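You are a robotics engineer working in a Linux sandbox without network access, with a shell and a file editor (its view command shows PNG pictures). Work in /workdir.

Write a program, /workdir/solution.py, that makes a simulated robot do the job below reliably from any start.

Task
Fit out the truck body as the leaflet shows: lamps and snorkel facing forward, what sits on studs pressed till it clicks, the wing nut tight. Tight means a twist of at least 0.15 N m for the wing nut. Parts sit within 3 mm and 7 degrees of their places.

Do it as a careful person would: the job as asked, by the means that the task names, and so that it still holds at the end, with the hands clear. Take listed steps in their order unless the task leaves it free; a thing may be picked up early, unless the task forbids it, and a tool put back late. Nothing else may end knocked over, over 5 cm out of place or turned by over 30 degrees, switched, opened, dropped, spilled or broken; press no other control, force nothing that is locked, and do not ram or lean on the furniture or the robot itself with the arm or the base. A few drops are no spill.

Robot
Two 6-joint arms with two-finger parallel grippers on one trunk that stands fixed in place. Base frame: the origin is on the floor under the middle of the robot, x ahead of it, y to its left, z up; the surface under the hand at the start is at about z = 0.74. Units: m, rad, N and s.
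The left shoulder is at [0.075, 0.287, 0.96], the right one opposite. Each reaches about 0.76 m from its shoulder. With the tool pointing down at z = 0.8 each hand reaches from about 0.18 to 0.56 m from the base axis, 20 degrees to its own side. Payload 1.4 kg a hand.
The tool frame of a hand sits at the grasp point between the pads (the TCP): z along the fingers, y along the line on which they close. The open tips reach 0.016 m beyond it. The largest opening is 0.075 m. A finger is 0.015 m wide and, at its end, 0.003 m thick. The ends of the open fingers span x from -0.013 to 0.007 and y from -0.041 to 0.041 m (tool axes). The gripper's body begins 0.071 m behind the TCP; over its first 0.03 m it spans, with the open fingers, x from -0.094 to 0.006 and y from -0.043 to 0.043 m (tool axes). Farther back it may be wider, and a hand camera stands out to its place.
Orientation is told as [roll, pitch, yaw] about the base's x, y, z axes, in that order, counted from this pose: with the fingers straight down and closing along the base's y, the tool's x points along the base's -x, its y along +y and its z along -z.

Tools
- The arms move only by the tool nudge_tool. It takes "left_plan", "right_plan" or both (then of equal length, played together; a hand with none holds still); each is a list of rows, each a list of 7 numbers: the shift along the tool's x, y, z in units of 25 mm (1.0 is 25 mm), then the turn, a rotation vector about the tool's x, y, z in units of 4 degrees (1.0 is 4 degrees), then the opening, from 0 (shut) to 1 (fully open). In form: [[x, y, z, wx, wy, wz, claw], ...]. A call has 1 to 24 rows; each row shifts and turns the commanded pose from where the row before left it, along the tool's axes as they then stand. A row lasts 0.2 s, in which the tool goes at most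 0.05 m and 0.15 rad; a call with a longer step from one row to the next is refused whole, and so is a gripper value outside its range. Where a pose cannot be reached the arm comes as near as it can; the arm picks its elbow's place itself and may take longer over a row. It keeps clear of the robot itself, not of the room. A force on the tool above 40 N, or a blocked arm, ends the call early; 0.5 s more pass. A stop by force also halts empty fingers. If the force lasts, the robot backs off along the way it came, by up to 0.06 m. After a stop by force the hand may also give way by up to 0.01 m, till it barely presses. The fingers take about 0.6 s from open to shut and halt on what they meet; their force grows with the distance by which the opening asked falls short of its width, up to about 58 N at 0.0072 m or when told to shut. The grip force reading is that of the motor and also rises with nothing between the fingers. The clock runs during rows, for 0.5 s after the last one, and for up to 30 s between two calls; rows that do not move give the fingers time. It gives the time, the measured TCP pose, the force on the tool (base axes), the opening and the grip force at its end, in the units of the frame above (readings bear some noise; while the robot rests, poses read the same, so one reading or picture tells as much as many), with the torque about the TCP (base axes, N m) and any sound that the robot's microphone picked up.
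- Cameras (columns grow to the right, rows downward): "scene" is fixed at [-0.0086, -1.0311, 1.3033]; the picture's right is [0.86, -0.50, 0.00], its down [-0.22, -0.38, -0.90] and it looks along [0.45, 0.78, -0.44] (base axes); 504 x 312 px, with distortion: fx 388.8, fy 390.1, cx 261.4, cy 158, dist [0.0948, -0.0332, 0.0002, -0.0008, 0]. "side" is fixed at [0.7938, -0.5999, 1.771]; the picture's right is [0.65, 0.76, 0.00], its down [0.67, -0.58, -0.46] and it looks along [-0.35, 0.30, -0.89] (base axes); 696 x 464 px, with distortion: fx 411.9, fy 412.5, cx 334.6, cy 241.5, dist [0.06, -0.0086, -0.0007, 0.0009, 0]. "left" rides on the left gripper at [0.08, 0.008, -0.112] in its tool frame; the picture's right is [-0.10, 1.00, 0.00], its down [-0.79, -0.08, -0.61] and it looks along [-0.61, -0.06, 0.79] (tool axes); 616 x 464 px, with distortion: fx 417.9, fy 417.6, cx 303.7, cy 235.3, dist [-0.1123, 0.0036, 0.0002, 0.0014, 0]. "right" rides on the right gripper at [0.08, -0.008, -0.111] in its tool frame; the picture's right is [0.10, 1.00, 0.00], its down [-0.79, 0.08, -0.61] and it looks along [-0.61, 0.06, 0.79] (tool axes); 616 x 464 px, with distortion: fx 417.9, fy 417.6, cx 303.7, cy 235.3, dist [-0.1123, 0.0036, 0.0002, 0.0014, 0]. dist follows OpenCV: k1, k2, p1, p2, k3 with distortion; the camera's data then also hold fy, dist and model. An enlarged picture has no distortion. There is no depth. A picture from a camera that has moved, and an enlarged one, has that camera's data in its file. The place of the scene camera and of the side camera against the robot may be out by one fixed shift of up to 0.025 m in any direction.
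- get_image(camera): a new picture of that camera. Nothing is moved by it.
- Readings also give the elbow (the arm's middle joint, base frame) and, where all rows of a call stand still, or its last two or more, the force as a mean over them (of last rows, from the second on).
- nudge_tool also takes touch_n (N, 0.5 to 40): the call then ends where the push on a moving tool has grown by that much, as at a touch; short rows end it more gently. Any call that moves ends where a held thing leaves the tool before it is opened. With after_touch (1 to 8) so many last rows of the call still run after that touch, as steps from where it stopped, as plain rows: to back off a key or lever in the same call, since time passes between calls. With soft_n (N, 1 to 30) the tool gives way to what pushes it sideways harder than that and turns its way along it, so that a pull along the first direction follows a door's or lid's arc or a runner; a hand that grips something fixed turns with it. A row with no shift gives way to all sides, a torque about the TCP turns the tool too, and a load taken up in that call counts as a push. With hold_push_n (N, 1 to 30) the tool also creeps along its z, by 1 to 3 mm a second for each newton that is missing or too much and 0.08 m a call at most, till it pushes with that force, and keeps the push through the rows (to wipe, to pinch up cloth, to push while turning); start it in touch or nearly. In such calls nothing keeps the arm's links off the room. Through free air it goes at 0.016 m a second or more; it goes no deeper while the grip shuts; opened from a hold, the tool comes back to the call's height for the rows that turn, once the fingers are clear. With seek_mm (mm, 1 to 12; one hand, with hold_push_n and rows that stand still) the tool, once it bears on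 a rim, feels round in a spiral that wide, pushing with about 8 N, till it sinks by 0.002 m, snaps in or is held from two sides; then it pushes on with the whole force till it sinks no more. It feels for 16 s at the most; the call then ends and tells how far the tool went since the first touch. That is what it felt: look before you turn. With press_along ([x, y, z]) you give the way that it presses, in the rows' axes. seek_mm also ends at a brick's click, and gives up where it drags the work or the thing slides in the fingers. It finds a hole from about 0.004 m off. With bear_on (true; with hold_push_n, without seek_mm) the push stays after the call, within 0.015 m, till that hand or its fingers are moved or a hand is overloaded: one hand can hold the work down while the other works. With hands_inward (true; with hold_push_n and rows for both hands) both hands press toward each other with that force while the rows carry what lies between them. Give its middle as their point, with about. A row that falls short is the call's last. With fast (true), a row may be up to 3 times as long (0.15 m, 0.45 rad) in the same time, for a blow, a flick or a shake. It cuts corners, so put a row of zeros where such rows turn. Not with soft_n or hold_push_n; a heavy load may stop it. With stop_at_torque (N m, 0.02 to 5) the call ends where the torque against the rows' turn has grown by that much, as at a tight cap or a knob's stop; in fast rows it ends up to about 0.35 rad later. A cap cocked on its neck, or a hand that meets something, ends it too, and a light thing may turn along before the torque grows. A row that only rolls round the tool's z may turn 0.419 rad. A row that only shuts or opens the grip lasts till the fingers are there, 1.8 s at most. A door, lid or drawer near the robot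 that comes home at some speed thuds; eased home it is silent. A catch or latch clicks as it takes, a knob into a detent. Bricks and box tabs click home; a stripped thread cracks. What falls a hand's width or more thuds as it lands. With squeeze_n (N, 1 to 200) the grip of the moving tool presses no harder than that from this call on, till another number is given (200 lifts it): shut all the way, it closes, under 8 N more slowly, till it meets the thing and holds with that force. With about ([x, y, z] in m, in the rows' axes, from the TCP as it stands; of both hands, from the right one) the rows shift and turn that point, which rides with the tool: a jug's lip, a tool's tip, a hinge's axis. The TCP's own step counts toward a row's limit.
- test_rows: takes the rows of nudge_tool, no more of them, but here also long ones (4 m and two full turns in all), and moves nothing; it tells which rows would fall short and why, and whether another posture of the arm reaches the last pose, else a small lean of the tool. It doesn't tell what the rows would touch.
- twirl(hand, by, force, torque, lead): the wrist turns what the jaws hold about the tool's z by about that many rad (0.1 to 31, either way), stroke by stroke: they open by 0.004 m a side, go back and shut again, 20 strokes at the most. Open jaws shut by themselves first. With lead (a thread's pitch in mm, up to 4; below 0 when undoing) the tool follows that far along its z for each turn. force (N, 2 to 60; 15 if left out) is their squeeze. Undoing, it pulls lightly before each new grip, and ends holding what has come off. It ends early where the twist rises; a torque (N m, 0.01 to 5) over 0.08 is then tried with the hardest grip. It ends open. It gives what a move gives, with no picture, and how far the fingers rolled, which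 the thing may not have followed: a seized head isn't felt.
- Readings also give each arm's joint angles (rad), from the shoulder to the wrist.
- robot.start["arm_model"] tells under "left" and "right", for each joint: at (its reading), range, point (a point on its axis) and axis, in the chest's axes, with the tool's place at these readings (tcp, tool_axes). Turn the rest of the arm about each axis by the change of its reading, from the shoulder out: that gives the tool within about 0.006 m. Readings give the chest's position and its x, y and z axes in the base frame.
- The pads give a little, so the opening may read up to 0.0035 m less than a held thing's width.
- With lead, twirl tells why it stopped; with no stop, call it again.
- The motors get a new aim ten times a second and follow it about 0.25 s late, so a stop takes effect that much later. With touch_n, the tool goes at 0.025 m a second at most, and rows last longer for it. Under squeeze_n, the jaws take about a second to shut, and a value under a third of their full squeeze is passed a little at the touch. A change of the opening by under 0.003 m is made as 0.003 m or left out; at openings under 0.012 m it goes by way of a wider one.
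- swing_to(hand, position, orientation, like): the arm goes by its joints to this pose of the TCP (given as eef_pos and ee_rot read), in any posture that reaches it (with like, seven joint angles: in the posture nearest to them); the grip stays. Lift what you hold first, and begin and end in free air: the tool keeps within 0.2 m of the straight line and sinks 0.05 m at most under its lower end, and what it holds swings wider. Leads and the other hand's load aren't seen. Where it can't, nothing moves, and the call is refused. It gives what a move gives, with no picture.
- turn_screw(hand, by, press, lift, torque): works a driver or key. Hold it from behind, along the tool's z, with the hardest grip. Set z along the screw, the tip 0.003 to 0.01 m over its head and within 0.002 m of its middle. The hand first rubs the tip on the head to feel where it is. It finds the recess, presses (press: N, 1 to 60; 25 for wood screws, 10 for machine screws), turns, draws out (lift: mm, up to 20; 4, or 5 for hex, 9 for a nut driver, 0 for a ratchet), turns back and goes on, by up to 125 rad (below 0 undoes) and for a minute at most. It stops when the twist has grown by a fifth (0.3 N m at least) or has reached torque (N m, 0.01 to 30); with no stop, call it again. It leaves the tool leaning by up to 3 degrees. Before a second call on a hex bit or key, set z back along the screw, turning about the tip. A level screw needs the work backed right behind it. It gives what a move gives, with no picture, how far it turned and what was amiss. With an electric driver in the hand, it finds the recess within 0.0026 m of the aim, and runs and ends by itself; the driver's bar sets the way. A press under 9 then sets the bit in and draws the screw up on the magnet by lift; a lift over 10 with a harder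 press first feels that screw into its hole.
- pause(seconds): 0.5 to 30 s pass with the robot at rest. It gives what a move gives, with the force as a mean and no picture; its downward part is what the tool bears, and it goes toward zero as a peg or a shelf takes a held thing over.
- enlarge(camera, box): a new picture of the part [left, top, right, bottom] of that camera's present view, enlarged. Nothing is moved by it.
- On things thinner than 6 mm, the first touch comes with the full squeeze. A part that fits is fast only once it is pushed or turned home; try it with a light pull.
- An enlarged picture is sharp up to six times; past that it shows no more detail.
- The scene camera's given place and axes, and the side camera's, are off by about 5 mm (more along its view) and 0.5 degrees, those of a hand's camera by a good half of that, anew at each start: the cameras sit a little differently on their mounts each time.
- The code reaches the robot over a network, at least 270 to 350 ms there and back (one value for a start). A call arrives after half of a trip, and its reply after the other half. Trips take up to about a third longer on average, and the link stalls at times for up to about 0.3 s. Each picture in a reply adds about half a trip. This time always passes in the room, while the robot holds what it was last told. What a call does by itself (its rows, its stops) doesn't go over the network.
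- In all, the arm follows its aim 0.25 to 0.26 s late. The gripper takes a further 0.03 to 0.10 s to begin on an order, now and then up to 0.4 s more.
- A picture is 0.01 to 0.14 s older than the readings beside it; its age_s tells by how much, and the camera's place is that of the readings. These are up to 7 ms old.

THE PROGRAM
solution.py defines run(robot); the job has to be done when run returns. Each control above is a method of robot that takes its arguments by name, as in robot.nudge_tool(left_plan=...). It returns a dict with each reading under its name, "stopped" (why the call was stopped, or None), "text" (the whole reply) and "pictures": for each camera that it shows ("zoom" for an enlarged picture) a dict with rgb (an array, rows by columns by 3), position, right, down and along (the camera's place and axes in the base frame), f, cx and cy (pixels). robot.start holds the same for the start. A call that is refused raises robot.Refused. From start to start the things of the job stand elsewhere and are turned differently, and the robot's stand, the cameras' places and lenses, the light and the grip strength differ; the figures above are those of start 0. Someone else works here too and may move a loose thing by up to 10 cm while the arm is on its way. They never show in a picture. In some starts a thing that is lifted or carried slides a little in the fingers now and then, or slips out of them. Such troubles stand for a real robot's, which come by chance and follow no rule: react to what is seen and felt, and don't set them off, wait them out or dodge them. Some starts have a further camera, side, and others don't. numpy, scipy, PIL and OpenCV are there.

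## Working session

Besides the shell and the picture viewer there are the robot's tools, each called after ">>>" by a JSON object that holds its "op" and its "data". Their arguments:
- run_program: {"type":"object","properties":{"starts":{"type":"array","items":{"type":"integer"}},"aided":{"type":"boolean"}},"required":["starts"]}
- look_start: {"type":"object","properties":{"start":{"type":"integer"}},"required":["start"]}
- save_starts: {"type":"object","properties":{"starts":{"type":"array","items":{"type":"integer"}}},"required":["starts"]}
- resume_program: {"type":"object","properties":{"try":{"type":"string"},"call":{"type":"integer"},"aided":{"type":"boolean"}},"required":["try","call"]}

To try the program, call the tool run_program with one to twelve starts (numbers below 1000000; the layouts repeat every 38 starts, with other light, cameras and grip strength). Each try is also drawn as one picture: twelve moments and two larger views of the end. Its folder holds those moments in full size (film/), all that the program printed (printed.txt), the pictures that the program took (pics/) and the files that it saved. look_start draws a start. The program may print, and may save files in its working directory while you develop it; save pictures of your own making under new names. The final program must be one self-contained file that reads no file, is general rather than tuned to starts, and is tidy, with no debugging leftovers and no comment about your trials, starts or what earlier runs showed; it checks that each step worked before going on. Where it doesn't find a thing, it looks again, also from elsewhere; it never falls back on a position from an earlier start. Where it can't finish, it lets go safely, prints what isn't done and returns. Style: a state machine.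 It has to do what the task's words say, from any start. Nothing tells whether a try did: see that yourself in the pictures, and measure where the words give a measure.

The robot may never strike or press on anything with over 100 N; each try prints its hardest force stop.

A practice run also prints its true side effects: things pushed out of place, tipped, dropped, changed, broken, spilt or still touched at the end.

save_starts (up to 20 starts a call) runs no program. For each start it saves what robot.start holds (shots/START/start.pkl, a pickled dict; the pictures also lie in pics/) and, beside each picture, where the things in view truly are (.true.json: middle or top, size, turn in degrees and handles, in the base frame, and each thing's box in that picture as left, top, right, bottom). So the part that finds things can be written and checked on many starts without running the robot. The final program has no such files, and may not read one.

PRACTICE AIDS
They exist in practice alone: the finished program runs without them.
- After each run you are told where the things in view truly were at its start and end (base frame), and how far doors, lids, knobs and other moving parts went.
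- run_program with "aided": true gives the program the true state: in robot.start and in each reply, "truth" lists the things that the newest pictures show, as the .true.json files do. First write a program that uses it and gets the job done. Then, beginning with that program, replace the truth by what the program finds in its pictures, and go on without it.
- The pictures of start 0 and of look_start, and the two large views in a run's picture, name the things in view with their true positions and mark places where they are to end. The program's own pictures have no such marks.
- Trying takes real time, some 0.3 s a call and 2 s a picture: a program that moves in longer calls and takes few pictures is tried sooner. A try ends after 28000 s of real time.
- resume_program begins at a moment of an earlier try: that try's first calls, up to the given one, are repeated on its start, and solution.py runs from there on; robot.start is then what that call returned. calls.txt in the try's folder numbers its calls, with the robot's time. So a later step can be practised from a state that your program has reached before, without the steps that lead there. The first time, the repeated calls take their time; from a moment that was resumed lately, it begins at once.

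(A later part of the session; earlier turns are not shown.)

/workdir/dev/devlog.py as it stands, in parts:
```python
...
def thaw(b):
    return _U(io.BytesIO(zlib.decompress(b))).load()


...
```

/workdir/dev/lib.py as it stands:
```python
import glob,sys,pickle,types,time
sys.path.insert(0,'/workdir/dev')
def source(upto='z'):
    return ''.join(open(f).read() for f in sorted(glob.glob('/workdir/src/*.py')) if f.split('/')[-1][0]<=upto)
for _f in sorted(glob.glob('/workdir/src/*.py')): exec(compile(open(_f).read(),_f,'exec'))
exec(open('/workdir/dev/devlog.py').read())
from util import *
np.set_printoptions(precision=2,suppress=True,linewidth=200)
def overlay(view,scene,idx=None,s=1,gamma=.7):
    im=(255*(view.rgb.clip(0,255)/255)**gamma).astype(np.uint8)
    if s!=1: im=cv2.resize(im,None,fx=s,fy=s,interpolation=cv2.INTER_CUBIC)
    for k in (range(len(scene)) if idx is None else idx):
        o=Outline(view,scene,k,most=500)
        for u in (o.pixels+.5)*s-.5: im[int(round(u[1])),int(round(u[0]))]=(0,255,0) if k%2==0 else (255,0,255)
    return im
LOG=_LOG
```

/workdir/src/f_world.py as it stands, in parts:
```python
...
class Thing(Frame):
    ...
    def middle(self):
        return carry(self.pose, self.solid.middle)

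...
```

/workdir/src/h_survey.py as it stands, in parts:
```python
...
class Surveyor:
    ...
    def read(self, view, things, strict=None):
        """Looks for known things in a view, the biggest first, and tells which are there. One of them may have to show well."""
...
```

View /workdir/tmp/a.png

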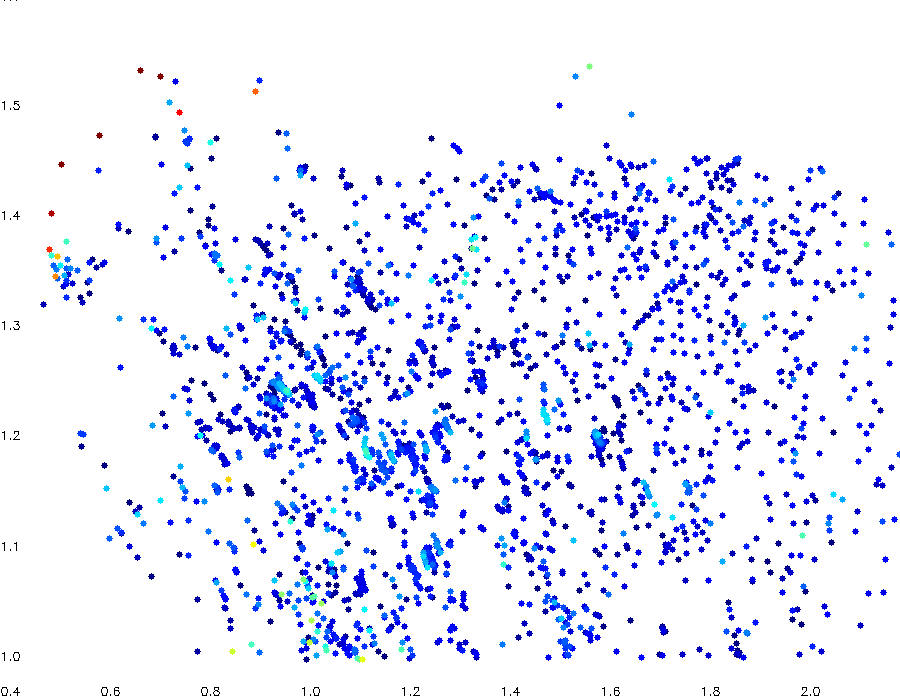

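```bash
cd /workdir; export OMP_NUM_THREADS=1; L=runs/054_start15/log.txt; grep -n "identify.*\[0.2[2-6] 0.3[3-8] " -A2 $L | grep -E "identify|->" | head -24 | cut -c1-180; ls runs/054_start15/j* | head -3; python - <<'EOF'
exec(open('/workdir/dev/lib.py').read())
import glob
job,n=thaw(open(sorted(glob.glob('/workdir/runs/054_start15/j*'))[0],'rb').read())
print([(t.name,t.middle[:2].round(3).tolist()) for t in job.world.things])
EOF
```

```text
894: 894.8   identify left ('nut',) [0.23 0.37 0.75] nut q 0.73 l 1.38 shown 0.40 room -6.70 [0.25 0.36 0.75]
895- 894.8    -> v150_894_left.jpg
896- 894.8    -> v151_894_left.jpg
916: 910.4   identify left ('nut',) [0.24 0.37 0.75] nut q 0.78 l 1.60 shown 0.40 room -6.70 [0.25 0.36 0.75]
917- 910.4    -> v153_910_left.jpg
918- 910.4    -> v154_910_left.jpg
1683:1836.3   identify left ('nut',) [0.23 0.37 0.75] nut q 0.75 l 1.72 shown 0.38 room -5.75 [0.25 0.36 0.75]
1684-1836.3    -> v279_1836_left.jpg
1685-1836.3    -> v280_1836_left.jpg
1720:1866.0   identify left ('nut',) [0.23 0.37 0.75] nut q 0.82 l 2.11 shown 0.26 room -6.68 [0.25 0.36 0.75]
1721-1866.0    -> v284_1866_left.jpg
1722-1866.0    -> v285_1866_left.jpg
2150:2438.6   identify left ('nut',) [0.24 0.37 0.75] nut q 0.79 l 1.69 shown 0.40 room -6.69 [0.25 0.36 0.75]
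2151-2438.6    -> v366_2438_left.jpg
2152-2438.6    -> v367_2438_left.jpg
2296:2581.4   identify left ('nut',) [0.23 0.37 0.75] nut q 0.74 l 1.42 shown 0.40 room -6.49 [0.25 0.36 0.75]
2297-2581.4    -> v390_2581_left.jpg
2298-2581.4    -> v391_2581_left.jpg
2354:2638.9   identify left ('nut',) [0.23 0.37 0.75] nut q 0.67 l 1.40 shown 0.38 room -6.72 [0.25 0.36 0.75]
2355-2638.9    -> v398_2638_left.jpg
2356-2638.9    -> v399_2638_left.jpg
2564:2888.0   identify left ('nut',) [0.23 0.37 0.75] nut q 0.71 l 1.63 shown 0.42 room -6.70 [0.25 0.36 0.75]
2565-2888.0    -> v433_2888_left.jpg
2566-2888.0    -> v434_2888_left.jpg
runs/054_start15/j0109_0.z
runs/054_start15/j0136_0.z
runs/054_start15/j0163_0.z
[('truck', [0.527, -0.029]), ('leaflet', [0.767, 0.032]), ('board', [0.36, 0.022]), ('cooler', [0.341, 0.23]), ('extinguisher', [0.436, 0.293]), ('tyre', [0.438, 0.4]), ('board', [0.31, 0.021]), ('case', [0.24, 0.065]), ('water can', [0.204, 0.151]), ('lamp', [0.29, -0.243]), ('lamp', [0.312, -0.159]), ('lamp', [0.31, -0.094]), ('winch', [0.362, -0.235]), ('pallet', [0.335, 0.022]), ('lamp', [0.209, -0.047]), ('rack', [0.637, -0.404]), ('snorkel', [0.27, -0.299]), ('bull bar', [0.334, -0.462]), ('fuel can', [0.213, 0.439])]
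```

```bash
cd /workdir; ls; wc -l src/*.py
```

```text
C.pkl
F.pkl
L.pkl
R.pkl
S0.pkl
build.py
dev
dyn0.pkl
dyn7.pkl
fixed1.pkl
fixed13.pkl
fixed21.pkl
grip.pkl
layouts.py
mont.py
pics
runs
shots
solution.py
src
start0
survey0.pkl
tmp
   192 src/a_geometry.py
   213 src/b_shapes.py
   392 src/c_vision.py
   193 src/d_arm.py
   208 src/e_parts.py
   366 src/f_world.py
   258 src/g_motion.py
   290 src/h_survey.py
   332 src/i_plan.py
   364 src/j_hands.py
   212 src/k_job.py
  3020 total
```

```bash
cd /workdir; cat src/d_arm.py; cat src/g_motion.py
```

```text
# ---------------------------------------------------------------- the arms (all functions take stacks of postures or poses)

HANDS = ('left', 'right')
SHOULDERS = {'left': np.array([0.06, 0.3, 0.96]), 'right': np.array([0.06, -0.3, 0.96])}
OFFSET, UPPER_ARM, FOREARM, BEND, WRIST = 0.02, 0.264, 0.25224, 0.2402, 0.074
TOOL = np.array([0.0442, 0, 0.166])
DOWN = np.diag([-1.0, 1, -1])
LOWEST = np.array([-1.9, -1.536, 0.5, -1.536, 0.035, -2.059])
HIGHEST = np.array([1.9, 2.059, 3.054, 1.536, 3.107, 2.059])
STIFFNESS = np.array([80.0, 80, 80, 10, 10, 10])
LONGEST_LEAD = 0.097  # an arm that trails its command by more counts as blocked
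OPEN = 0.075


def turns(axis, angles):
    matrices = np.zeros(np.shape(angles) + (3, 3))
    a, b = (axis + 1) % 3, (axis + 2) % 3
    matrices[..., axis, axis] = 1
    matrices[..., a, a] = matrices[..., b, b] = np.cos(angles)
    matrices[..., b, a], matrices[..., a, b] = np.sin(angles), -np.sin(angles)
    return matrices


def poses(rotations, positions):
    matrices = np.zeros(np.broadcast_shapes(np.shape(rotations)[:-2], np.shape(positions)[:-1]) + (4, 4))
    matrices[..., :3, :3], matrices[..., :3, 3], matrices[..., 3, 3] = rotations, positions, 1
    return matrices


def chain(hand, q):
    """A point on each joint's axis, the axes, and the tool's pose."""
    base = turns(2, q[..., 0])
    links = [base @ turns(1, angle) for angle in (q[..., 1], q[..., 1] + q[..., 2] - BEND, q[..., 1:4].sum(-1))]
    points = [SHOULDERS[hand] + OFFSET * base[..., 0]]
    for link, length in zip(links, (UPPER_ARM, FOREARM, WRIST)):
        points.append(points[-1] + length * link[..., 2])
    tool = links[2] @ turns(0, q[..., 4] - np.pi / 2) @ turns(2, q[..., 5])
    points = [points[0] - OFFSET * base[..., 0]] + points + points[-1:]
    axes = [base[..., 2], base[..., 1], base[..., 1], base[..., 1], links[2][..., 0], tool[..., 2]]
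    return np.stack(points, -2), np.stack(axes, -2), poses(tool, points[-1] + tool @ TOOL)


def forward(hand, q):
    return chain(hand, np.asarray(q, float))[2]


def jacobian(hand, q):
    """The tool's step in its own axes for a turn of each joint."""
    points, axes, tool = chain(hand, q)
    return np.hstack([np.cross(axes, tool[:3, 3] - points) @ tool[:3, :3], axes @ tool[:3, :3]]).T


def backward(hand, tool):
    """The posture for a tool pose, and how far its joints are from their limits (below 0: out of reach)."""
    wrist = tool[..., :3, 3] - tool[..., :3, :3] @ TOOL - SHOULDERS[hand]
    swivel = np.arctan2(wrist[..., 1], wrist[..., 0])
    local = turns(2, -swivel) @ tool[..., :3, :3]
    sway = np.arccos(local[..., 1, 2].clip(-1, 1))
    pitch = (np.arctan2(local[..., 0, 2], local[..., 2, 2]) + 1) % (2 * np.pi) - 1
    roll = np.arctan2(local[..., 1, 0], local[..., 1, 1])
    out = np.hypot(wrist[..., 0], wrist[..., 1]) - OFFSET - WRIST * np.sin(pitch)
    up = wrist[..., 2] - WRIST * np.cos(pitch)
    cosine = (out ** 2 + up ** 2 - UPPER_ARM ** 2 - FOREARM ** 2) / (2 * UPPER_ARM * FOREARM)
    elbow = np.arccos(cosine.clip(-1, 1))
    lean = np.arctan2(out, up) - np.arctan2(FOREARM * np.sin(elbow), UPPER_ARM + FOREARM * np.cos(elbow))
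    q = np.stack([swivel, lean, elbow + BEND, pitch - lean - elbow - BEND, sway, roll], -1)
    return q, slack(q)


def slack(q):
    return np.minimum(q - LOWEST, HIGHEST - q).min(-1)


def read_pose(reply, hand):
    return pose(Rotation.from_euler('xyz', reply[hand + '_ee_rot']).as_matrix() @ DOWN, reply[hand + '_eef_pos'])


def read_posture(reply, hand):
    """The joints' coarse readings (the left arm counts three the other way round), refined by the pose that is read."""
    q = np.delete(reply[hand + '_joint angles'], 2)
    q = q if hand == 'right' else q * (-1, 1, 1, 1, -1, -1) + (0, 0, 0, 0, np.pi, 0)
    weights = np.repeat((7, 1), 3)
    slopes, miss = weights[:, None] * jacobian(hand, q), weights * step_of(inv(forward(hand, q)) @ read_pose(reply, hand))
    return q + np.linalg.solve(slopes.T @ slopes + np.eye(6), slopes.T @ miss)


# ---------------------------------------------------------------- keeping clear

def finger_rib(z):
    """How far back the finger on the tool's +y side reaches at a height, and how thick it is in front and there (mm)."""
    return [np.interp(z, (-60, 16), ends) for ends in ((-94, -6.2), (26, 2.9), (18, 2.4))]


def finger_balls():
    """Points on its edges and its outer face."""
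    points = []
    for z in (16, 12, 8, 3, -2, -8, -15, -23, -31, -40, -50, -60, -74):
        back, thick, thin = finger_rib(z)
        points += [(5.8, 0, z, 0), (back, 0, z, 0), *np.linspace((5.8, thick, z, 0), (back, thin, z, 0), 2 + int((5.8 - back) / 19))]
    return MM * np.array(points)


FINGER_BALLS = finger_balls()
FINGER_FACE = MM * np.float32([(x, 0, z, 0) for z in range(15, -61, -3) for x in np.arange(7, finger_rib(z)[0] - 3, -3)])
PALM_BALLS = MM * np.array([(x, y, -82, 13) for x in (-83, -64, -44, -24, -5) for y in (-36, -12, 12, 36)] +
                           [(-44, 0, z, 32) for z in (-110, -135, -165)] + [(-85, y, -108, 22) for y in (-14, 14)] +
                           [(87, 0, -121, 24), (58, 0, -131, 14), (34, 0, -128, 14), (10, 0, -120, 16)])


def hand_balls(opening):
    fingers = FINGER_BALLS + (0, opening / 2, 0, 0)
    return np.vstack([fingers, fingers * (1, -1, 1, 1), PALM_BALLS])


def sweeps(tools, openings, sway=0.025):
    """Balls for the space that hands need to get to some poses, with their fingers open so wide and swaying about their tips."""
    balls = np.array([hand_balls(0), hand_balls(1)])
    leading = (balls[0, :, 2] > 0.01) | (balls[0, :, 3] > 0.02)
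    balls[..., 3] += sway * np.hypot(balls[..., 0], balls[..., 2] - 0.016)
    shut, wide = np.float32(np.hstack([balls] + [balls[:, leading] - (0, 0, back, 0) for back in (0.006, 0.012, 0.02, 0.03, 0.04)]))
    return placed(tools, shut + np.float32(np.minimum(openings, OPEN))[:, None, None] * (wide - shut))


def link_balls(hand, q):
    """Balls along the arm from the middle of the upper arm to the wrist."""
    points, axes, _ = chain(hand, q)
    spots = [points[..., k, :] + share * (points[..., k + 1, :] - points[..., k, :])
             for k, shares in ((1, (0.6, 0.8, 1)), (2, (0.2, 0.4, 0.6, 0.8, 1)), (3, (0.5, 1))) for share in shares]
    spots = np.stack(spots + [points[..., 4, :] - 0.035 * axes[..., 4, :]], -2)
    return np.concatenate([spots, np.full(spots.shape[:-1] + (1,), 0.042)], -1)


def placed(tools, balls):
    """Sets of balls that ride on poses."""
    turn = np.swapaxes(tools, -1, -2).astype(balls.dtype)
    offset = turn[..., 3:, :].copy()
    turn[..., 3, :3] = offset[..., 3] = 0
    return balls @ turn + offset


class Solid(Shape):
    """A shape with a table of distances from its surface, and with points that stand for that surface."""

    def __init__(self, pieces):
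        super().__init__(pieces)
        self.step = step = float(np.clip(self.radius / 100, 0.7 * MM, 2 * MM if len(pieces) > 9 else 6 * MM))
        self.origin, self.half = self.corners.min(0) - 5 * step, self.corners.max(0) - self.middle
        size = np.ceil((self.corners.max(0) - self.origin) / step).astype(int) + 6
        near = np.full(size, np.inf, np.float32)
        for hull in self.hulls:
            low, high = (((end - self.origin) / step).astype(int) for end in (hull.corners.min(0), hull.corners.max(0)))
            cell = tuple(slice(a - 3, b + 5) for a, b in zip(low, high))
            x, y, z = (self.origin[k] + step * index.astype(np.float32) for k, index in enumerate(np.ogrid[cell]))
            near[cell] = np.minimum(near[cell], functools.reduce(np.maximum, (a * x + b * y + d + c * z for a, b, c, d in hull.planes)))
        far = step * ndimage.distance_transform_edt(near > step / 2)
        self.field = np.where(far > 2 * step, far, np.minimum(near, far + step / 2)).astype(np.float32)
        cloud = np.vstack([self.corners, self.origin + step * np.argwhere(np.abs(near) < step / 2)[::7]])
        cloud = cloud[self.gaps(np.c_[cloud, np.zeros(len(cloud))].T, np.eye(4)) > -step]
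        chosen, spread = [], norm(cloud - self.middle, axis=1)
        for _ in range(int(np.clip(self.radius / MM * 1.5, 50, 300))):
            chosen.append(cloud[spread.argmax()])
            spread = np.minimum(spread, norm(cloud - chosen[-1], axis=1))
        self.balls = np.c_[chosen, np.zeros(len(chosen))]

    def gaps(self, balls, place):
        """How far some balls, one in each column, are from the solid at a pose."""
        into = np.float32(place[:3, :3].T / self.step)
        index = into @ balls[:3] - np.float32(into @ place[:3, 3] + self.origin / self.step)[:, None]
        inside = np.minimum(np.maximum(index, 0), np.float32(self.field.shape)[:, None] - 1)
        beyond, value = self.step * np.sqrt(((index - inside) ** 2).sum(0)), self.field[tuple((inside + 0.5).astype(np.intp))]
        close = np.flatnonzero(np.abs(np.maximum(value, beyond) - balls[3]) < 3 * self.step)
        value[close] = ndimage.map_coordinates(self.field, inside[:, close], order=1)
        return np.where(beyond > 0, np.hypot(value, beyond), value) - balls[3]


def clearance(balls, obstacles, floor=TABLE_Z, enough=0.04):
    """For each set of balls, its least distance from the table and from a list of (solid, pose)."""
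    x, y, z, radii = flat = np.ascontiguousarray(balls.reshape(-1, 4).T, np.float32)
    bottoms, places = z - radii, np.array([place for _, place in obstacles]).reshape(-1, 4, 4)
    boxes = np.array([(solid.middle, solid.half) for solid, _ in obstacles]).reshape(-1, 2, 3)
    middles = (places[:, :3, :3] * boxes[:, :1]).sum(2) + places[:, :3, 3]
    halves = (np.abs(places[:, :3, :3]) * boxes[:, 1:]).sum(2) + enough
    low, high = flat.min(1, initial=9), flat.max(1, initial=-9)
    least = np.minimum(bottoms - floor, enough)
    for k in np.flatnonzero(((middles + halves > low[:3] - high[3]) & (middles - halves < high[:3] + high[3])).all(1)):
        middle, half = middles[k].tolist(), halves[k].tolist()
        near = np.flatnonzero((bottoms < middle[2] + half[2]) & (np.abs(y - middle[1]) - radii < half[1]))
        near = near[np.abs(x[near] - middle[0]) - radii[near] < half[0]]
        if len(near):
            least[near] = np.minimum(least[near], obstacles[k][0].gaps(flat[:, near], places[k]))
    return least.reshape(balls.shape[:-1]).min(-1).astype(float)


# ---------------------------------------------------------------- moving the soft arms

LEVERS = np.array([0.45, 0.45, 0.4, 0.24, 0.17, 0.08])  # about how far each joint is from the fingertips
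SCATTER = spread_of(0.55, 0.1)  # of what the tool makes of a command
SHY_BALLS = np.vstack([hand_balls(0.05)[:-len(PALM_BALLS):5] + (0, 0, 0, 0.008), PALM_BALLS[:-4] + (0, 0, 0, 0.022),
                       PALM_BALLS[-4:] + (0, 0, 0, 0.004)])
SUBSETS = np.array(list(itertools.product((0, 1), repeat=6)))[1:]


class Trouble(Exception):
    """A step did not go as planned."""


class Astray(Trouble):
    def __init__(self, thing):
        super().__init__(f'the {thing.name} is not where it was')
        self.thing = thing


def yardstick(tool, points, weights=np.eye(3), tilt=0.012):
    """Rows that turn a small step of the tool into the weighted lengths by which it misses at some points."""
    rotation = tool[:3, :3]
    rows = [weights @ np.c_[rotation, -skew(point - tool[:3, 3]) @ rotation] / np.sqrt(len(points)) for point in points]
    return np.vstack(rows + [np.c_[np.zeros((3, 3)), tilt * rotation]])


def shyness(tools):
    """How much further than it insists the robot is from its own body, at some tool poses as read."""
    return clearance(placed(tools, SHY_BALLS), [STAND], 0)


def eased(rows):
    """Shares of a way that starts and ends gently, for a way that would take so many rows at an even pace."""
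    count = 2 + int(1.3 * rows)
    return (1 - np.cos(np.pi * np.arange(1, count + 1) / count))[:, None] / 2


def wound(tool, point, angle):
    """A pose turned clockwise about the upright line through a point."""
    return poses(turns(2, -angle), point) @ shift(-point) @ tool


class Driver:
    """Carries out motions, keeping the world up to date."""

    def __init__(self, robot, world):
        self.robot, self.world, self.reply, self.clicks = robot, world, robot.start, 0
        self.random = np.random.default_rng(0)

    def call(self, control, **arguments):
        try:
            self.reply = getattr(self.robot, control)(**arguments)
        except self.robot.Refused as refusal:
            raise Trouble(f'{control} was refused: {refusal}')
        self.world.note(self.reply)
        self.clicks += sum(line.count('snap') + line.count('click') for line in self.reply['text'].splitlines() if line.startswith('heard'))
        trace(self, control, arguments)  # dev
        return self.reply

    def picture(self, camera, around=None, radius=0.0):
        """A view from a camera, enlarged about a point if one is given; None if that point is not in its picture."""
        if around is None:
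            view = camera.view(self.robot.get_image(camera=camera.name)['pictures'][camera.name])
        else:
            point = carry(inv(camera.pose), around)
            centre = camera.pixels(point)
            if point[2] < 0.03 or (centre < 0).any() or (centre > camera.size).any():
                return None
            half = camera.size / 2 * np.clip(2 * radius * camera.lens['f'] / point[2] / camera.size[1], 1 / 6, 1)
            centre = centre.clip(half, camera.size - half)
            box = [float(value) for value in (*(centre - half), *(centre + half))]
            view = camera.view(self.robot.enlarge(camera=camera.name, box=box)['pictures']['zoom'])
        self.world.expose(view)
        return view

    def anchor(self, arm):
        """Gives the arm a known aim again. Only in free air."""
        if arm.adrift:
            arm.aim, arm.adrift = arm.q + arm.leads(arm.q, 0), False
            tool = forward(arm.hand, arm.aim)
            self.call('swing_to', hand=arm.hand, position=tool[:3, 3].tolist(), like=list(self.reply[arm.hand + '_joint angles']),
                      orientation=Rotation.from_matrix(tool[:3, :3] @ DOWN).as_euler('xyz').tolist())

    def play(self, arm, aims, **options):
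        """Sends the joints' aims as rows, one for every 0.2 s. False if the arm was stopped on the way."""
        rows = []
        for aim in aims:
            whole = step_of(inv(forward(arm.hand, arm.aim)) @ forward(arm.hand, aim))
            between = forward(arm.hand, np.linspace(arm.aim, aim, 2 + int(max(norm(whole[:3]) / 0.04, norm(whole[3:]) / 0.12))))
            rows += [np.r_[step_of(inv(a) @ b) / np.repeat((0.025, 4 * DEG), 3), arm.opening / OPEN] for a, b in zip(between, between[1:])]
            arm.aim = aim
        for first in range(0, len(rows), 24):
            if self.call('nudge_tool', **{arm.hand + '_plan': np.array(rows[first:first + 24]).tolist()}, **options)['stopped']:
                arm.aim, arm.adrift = arm.q, True
                return False
        return True

    def bear(self, arm, aims):
        if not self.play(arm, aims):
            raise Trouble(f'the {arm.hand} arm was stopped')

    def grip(self, arm, opening, **options):
        rows = 1 + int(abs(opening - arm.width) / 0.025)
        arm.opening = min(opening, OPEN)
        self.play(arm, [arm.aim] * (rows + 1), **options)

    def move(self, arm, postures, free=True):
        """Goes through closely spaced postures, and ends with an aim at which the joints are at ease."""
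        (aims, ways), end = arm.aims(postures), postures[-1]
        self.bear(arm, aims + [aims[-1], aims[-1], end + arm.leads(end, 0)])
        if free and gap(arm.read, forward(arm.hand, end))[0] > 0.012:
            log('  adrift', (end - arm.q) / MM)  # dev
            arm.adrift = True
        elif free:
            arm.learn(end, ways)

    def wind(self, arm, tool, point, angle, push=0.0, **options):
        """Winds the tool on from a pose about a point, pushing down there. False if it is stopped."""
        postures = arm.posture(wound(tool, point, angle * eased(abs(angle) / 0.15)[:, 0]))[0]
        points, axes, _ = chain(arm.hand, postures)
        aims = np.array(arm.aims(postures)[0]) - push * np.cross(axes, point - points)[..., 2] / STIFFNESS
        return self.play(arm, [*aims, aims[-1]], **options)

    def follow(self, arm, postures, pace=0.025):
        """Goes through postures, halting at each."""
        path = [arm.q]
        for q in postures:
            step = q - path[-1]
            path += list(path[-1] + eased(np.abs(step * np.maximum(LEVERS, 0.2)).max() / pace) * step * (np.abs(step) > 0.002))
        self.move(arm, path[1:])

    def glide(self, arm, *tools, pace=0.012, free=True):
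        """Takes the tool along straight lines through some poses."""
        path, at = [arm.q], arm.pose
        for tool in tools:
            step = np.r_[tool[:3, 3] - at[:3, 3], vector_of(tool[:3, :3] @ at[:3, :3].T)]
            postures, margins = arm.posture(displaced(at, eased(max(norm(step[:3]), 0.2 * norm(step[3:])) / pace) * step))
            if margins[-1] < -0.03 and free:
                raise Trouble(f'the {arm.hand} arm cannot reach that far')
            postures = postures[:max(1, (margins > -0.03).sum())].clip(LOWEST, HIGHEST)
            path += list(np.where(np.abs(postures - path[-1]).max(0) > 0.002, postures, path[-1]))
            at = tool
        self.move(arm, path[1:], free)

    def trim(self, arm, goal, rows):
        """One small step toward a tool pose, by only those joints that are worth their scatter."""
        wanted, steering = rows @ step_of(inv(arm.pose) @ goal), jacobian(arm.hand, arm.q)
        slopes = rows @ steering
        used, scatter = slopes * SUBSETS[:, None], np.linalg.solve(steering, np.sqrt(SCATTER))
        normal = np.swapaxes(used, 1, 2) @ used + np.diag((0.07 * norm(slopes, axis=0)) ** 2 + 1e-9)
        steps = np.linalg.solve(normal, (wanted @ used)[..., None])[..., 0]
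        strays = 0.7 * ((used @ scatter) ** 2).sum((1, 2)) + 0.3 * ((used * norm(scatter, axis=1)) ** 2).sum((1, 2))
        step, before = steps[(((steps @ slopes.T - wanted) ** 2).sum(1) + 0.3 * strays).argmin()], arm.q
        self.move(arm, [arm.q + step])
        log('    trim', norm(wanted) / MM, (step / MM).round(), ((arm.q - before) / MM).round())  # dev

    def settle(self, arm, goal, rows, within, tries=8):
        """Trims till the tool is near enough to a pose by a yardstick, and tells how near it is."""
        for attempt in range(tries + 1):
            miss = norm(rows @ step_of(inv(arm.pose) @ goal))
            if miss < within * (1 + attempt / tries) or attempt == tries:
                log('  settled', attempt, miss / MM)  # dev
                if miss > within + 5 * MM:
                    arm.adrift = True
                    raise Trouble(f'the {arm.hand} arm does not get where it should')
                return miss
            self.trim(arm, goal, rows)

    def offsets(self, arm, force, point, torque=np.zeros(3)):
        """How far the joints' aims must lead for the tool to put a force and a torque on something at a point."""
        tool = arm.pose
        wrench = np.r_[force @ tool[:3, :3], (torque + np.cross(point - tool[:3, 3], force)) @ tool[:3, :3]]
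        return jacobian(arm.hand, arm.q).T @ wrench / STIFFNESS

    # -------- ways through free air

    def bulk(self, arm):
        """Balls in the tool's axes for the hand and for what it carries."""
        carried = [placed(inv(arm.pose) @ thing.pose, thing.solid.balls) for thing in self.world.things if thing.rides_on(arm)]
        return np.vstack([hand_balls(max(arm.width, arm.opening))] + carried)

    def other(self, arm):
        return next(one for one in self.world.arms.values() if one is not arm)

    def elbow_room(self, arm, postures, balls):
        """The clearance from the other arm in each of a stack of postures."""
        mine = np.concatenate([placed(arm.tool(postures), balls[::5]), link_balls(arm.hand, postures)], 1)
        theirs = self.other(arm).balls()[::-2]
        apart = cdist(mine[..., :3].reshape(-1, 3), theirs[:, :3]) - theirs[:, 3]
        return (apart.min(1).reshape(mine.shape[:2]) - mine[..., 3]).min(1) - 0.03

    def room(self, arm, postures, balls, obstacles, others=True):
        """The clearance of the tool's balls and of the arm's links in each of a stack of postures."""
        least = np.min([clearance(placed(arm.tool(postures), balls), obstacles), clearance(link_balls(arm.hand, postures), obstacles[:-1]),
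                        shyness(forward(arm.hand, postures)) + 0.012], 0)
        return np.minimum(least, self.elbow_room(arm, postures, balls)) if others else least

    def waypoints(self, arm, ends):
        """Postures over and behind two postures, between them, and high over the table."""
        tools, random = forward(arm.hand, ends), self.random
        escapes = np.vstack([shift(up * Z) @ tools @ shift(-back * Z) for up in (0, 0.025, 0.06, 0.11, 0.17) for back in (0, 0.03, 0.07) if up or back])
        tools = np.repeat(tools, 40, 0)
        inward = (SHOULDERS[arm.hand] - tools[:, :3, 3]) * (1, 1, 0)
        tools[:, :3, 3] += random.uniform(0.02, 0.28, (80, 1)) * Z + random.uniform(-0.15, 0.5, (80, 1)) * inward + random.normal(0, 0.02, (80, 3))
        mixed = ends[0] + random.uniform(0, 1, (60, 1)) * (ends[1] - ends[0]) + random.normal((0, -0.35, -0.1, 0, 0, 0), 0.3, (60, 6))
        high = [(end[0], *bends, *(end[4:] + share * ((np.pi / 2, 0) - end[4:])))
                for end in ends for share in (0, 0.7) for bends in ((-0.2, 1.9, 1.1), (0.2, 1.4, 1.1), (-0.4, 1.9, 0.6))]
        return np.vstack([backward(arm.hand, np.vstack([escapes, tools]))[0], mixed, high]).clip(LOWEST + 0.04, HIGHEST - 0.04)

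    def route(self, arm, goal, margin):
        """Postures that lead to a goal posture through free air, or None."""
        def cramped(postures):
            needed = np.minimum(tight, 0.7 * tight) - 0.001 + 6 * margin * cdist(postures * LEVERS, ends * LEVERS)
            return self.room(arm, postures, balls, obstacles) < needed.min(1).clip(None, margin)
        balls, obstacles, ends = self.bulk(arm), self.world.obstacles(arm), np.array([arm.q, goal])
        tight, nodes = self.room(arm, ends, balls, obstacles), self.waypoints(arm, ends)
        nodes = np.vstack([ends, nodes[~cramped(nodes)]])
        spans = cdist(nodes * LEVERS, nodes * LEVERS)
        lengths, checked = spans + 0.06, set()
        for _ in range(100):
            before = dijkstra(lengths, indices=0, return_predecessors=True)[1]
            if before[1] < 0:
                return None
            way = [1]
            while way[0]:
                way.insert(0, before[way[0]])
            fresh = [pair for pair in zip(way, way[1:]) if pair not in checked]
            if not fresh:
                return nodes[way[1:]]
            a, b = fresh[0]
            checked.add((a, b))
            postures = np.linspace(nodes[a], nodes[b], 8 + int(spans[a, b] / 0.012))
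            for away in cdist(postures[cramped(postures)][::10] * LEVERS, nodes * LEVERS):  # legs that pass close by may be blocked too
                lengths += 0.1 * np.exp(-((away + away[:, None]) ** 2 - spans ** 2) / 0.25 ** 2) * np.outer(away > 0.04, away > 0.04)
                lengths[a, b] = lengths[b, a] = np.inf
        return None

    def parking(self, arm):
        return np.array([np.sign(SHOULDERS[arm.hand][1]) * 0.9, -0.2, 1.6, 1.2, np.pi / 2, 0])

    def travel(self, arm, goal):
        """Takes an arm to a posture, with the other one out of its way, the slower the narrower the way is."""
        other = self.other(arm)
        way = self.route(arm, goal, 0.022) if self.elbow_room(arm, goal[None], self.bulk(arm))[0] > 0.035 else None
        if way is None and norm(other.q - self.parking(other)) > 0.2:
            with contextlib.suppress(Trouble):
                self.thread(other, self.parking(other))
        self.thread(arm, goal, way)

    def thread(self, arm, goal, way=None):
        for margin, pace in ((0.022, 0.03 if arm.held is None else 0.022), (0.011, 0.015), (0.005, 0.01)):
            way = self.route(arm, goal, margin) if way is None else way
            if way is not None:
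                self.anchor(arm)
                return self.follow(arm, way, pace)
        raise Trouble(f'no free way for the {arm.hand} arm')
```

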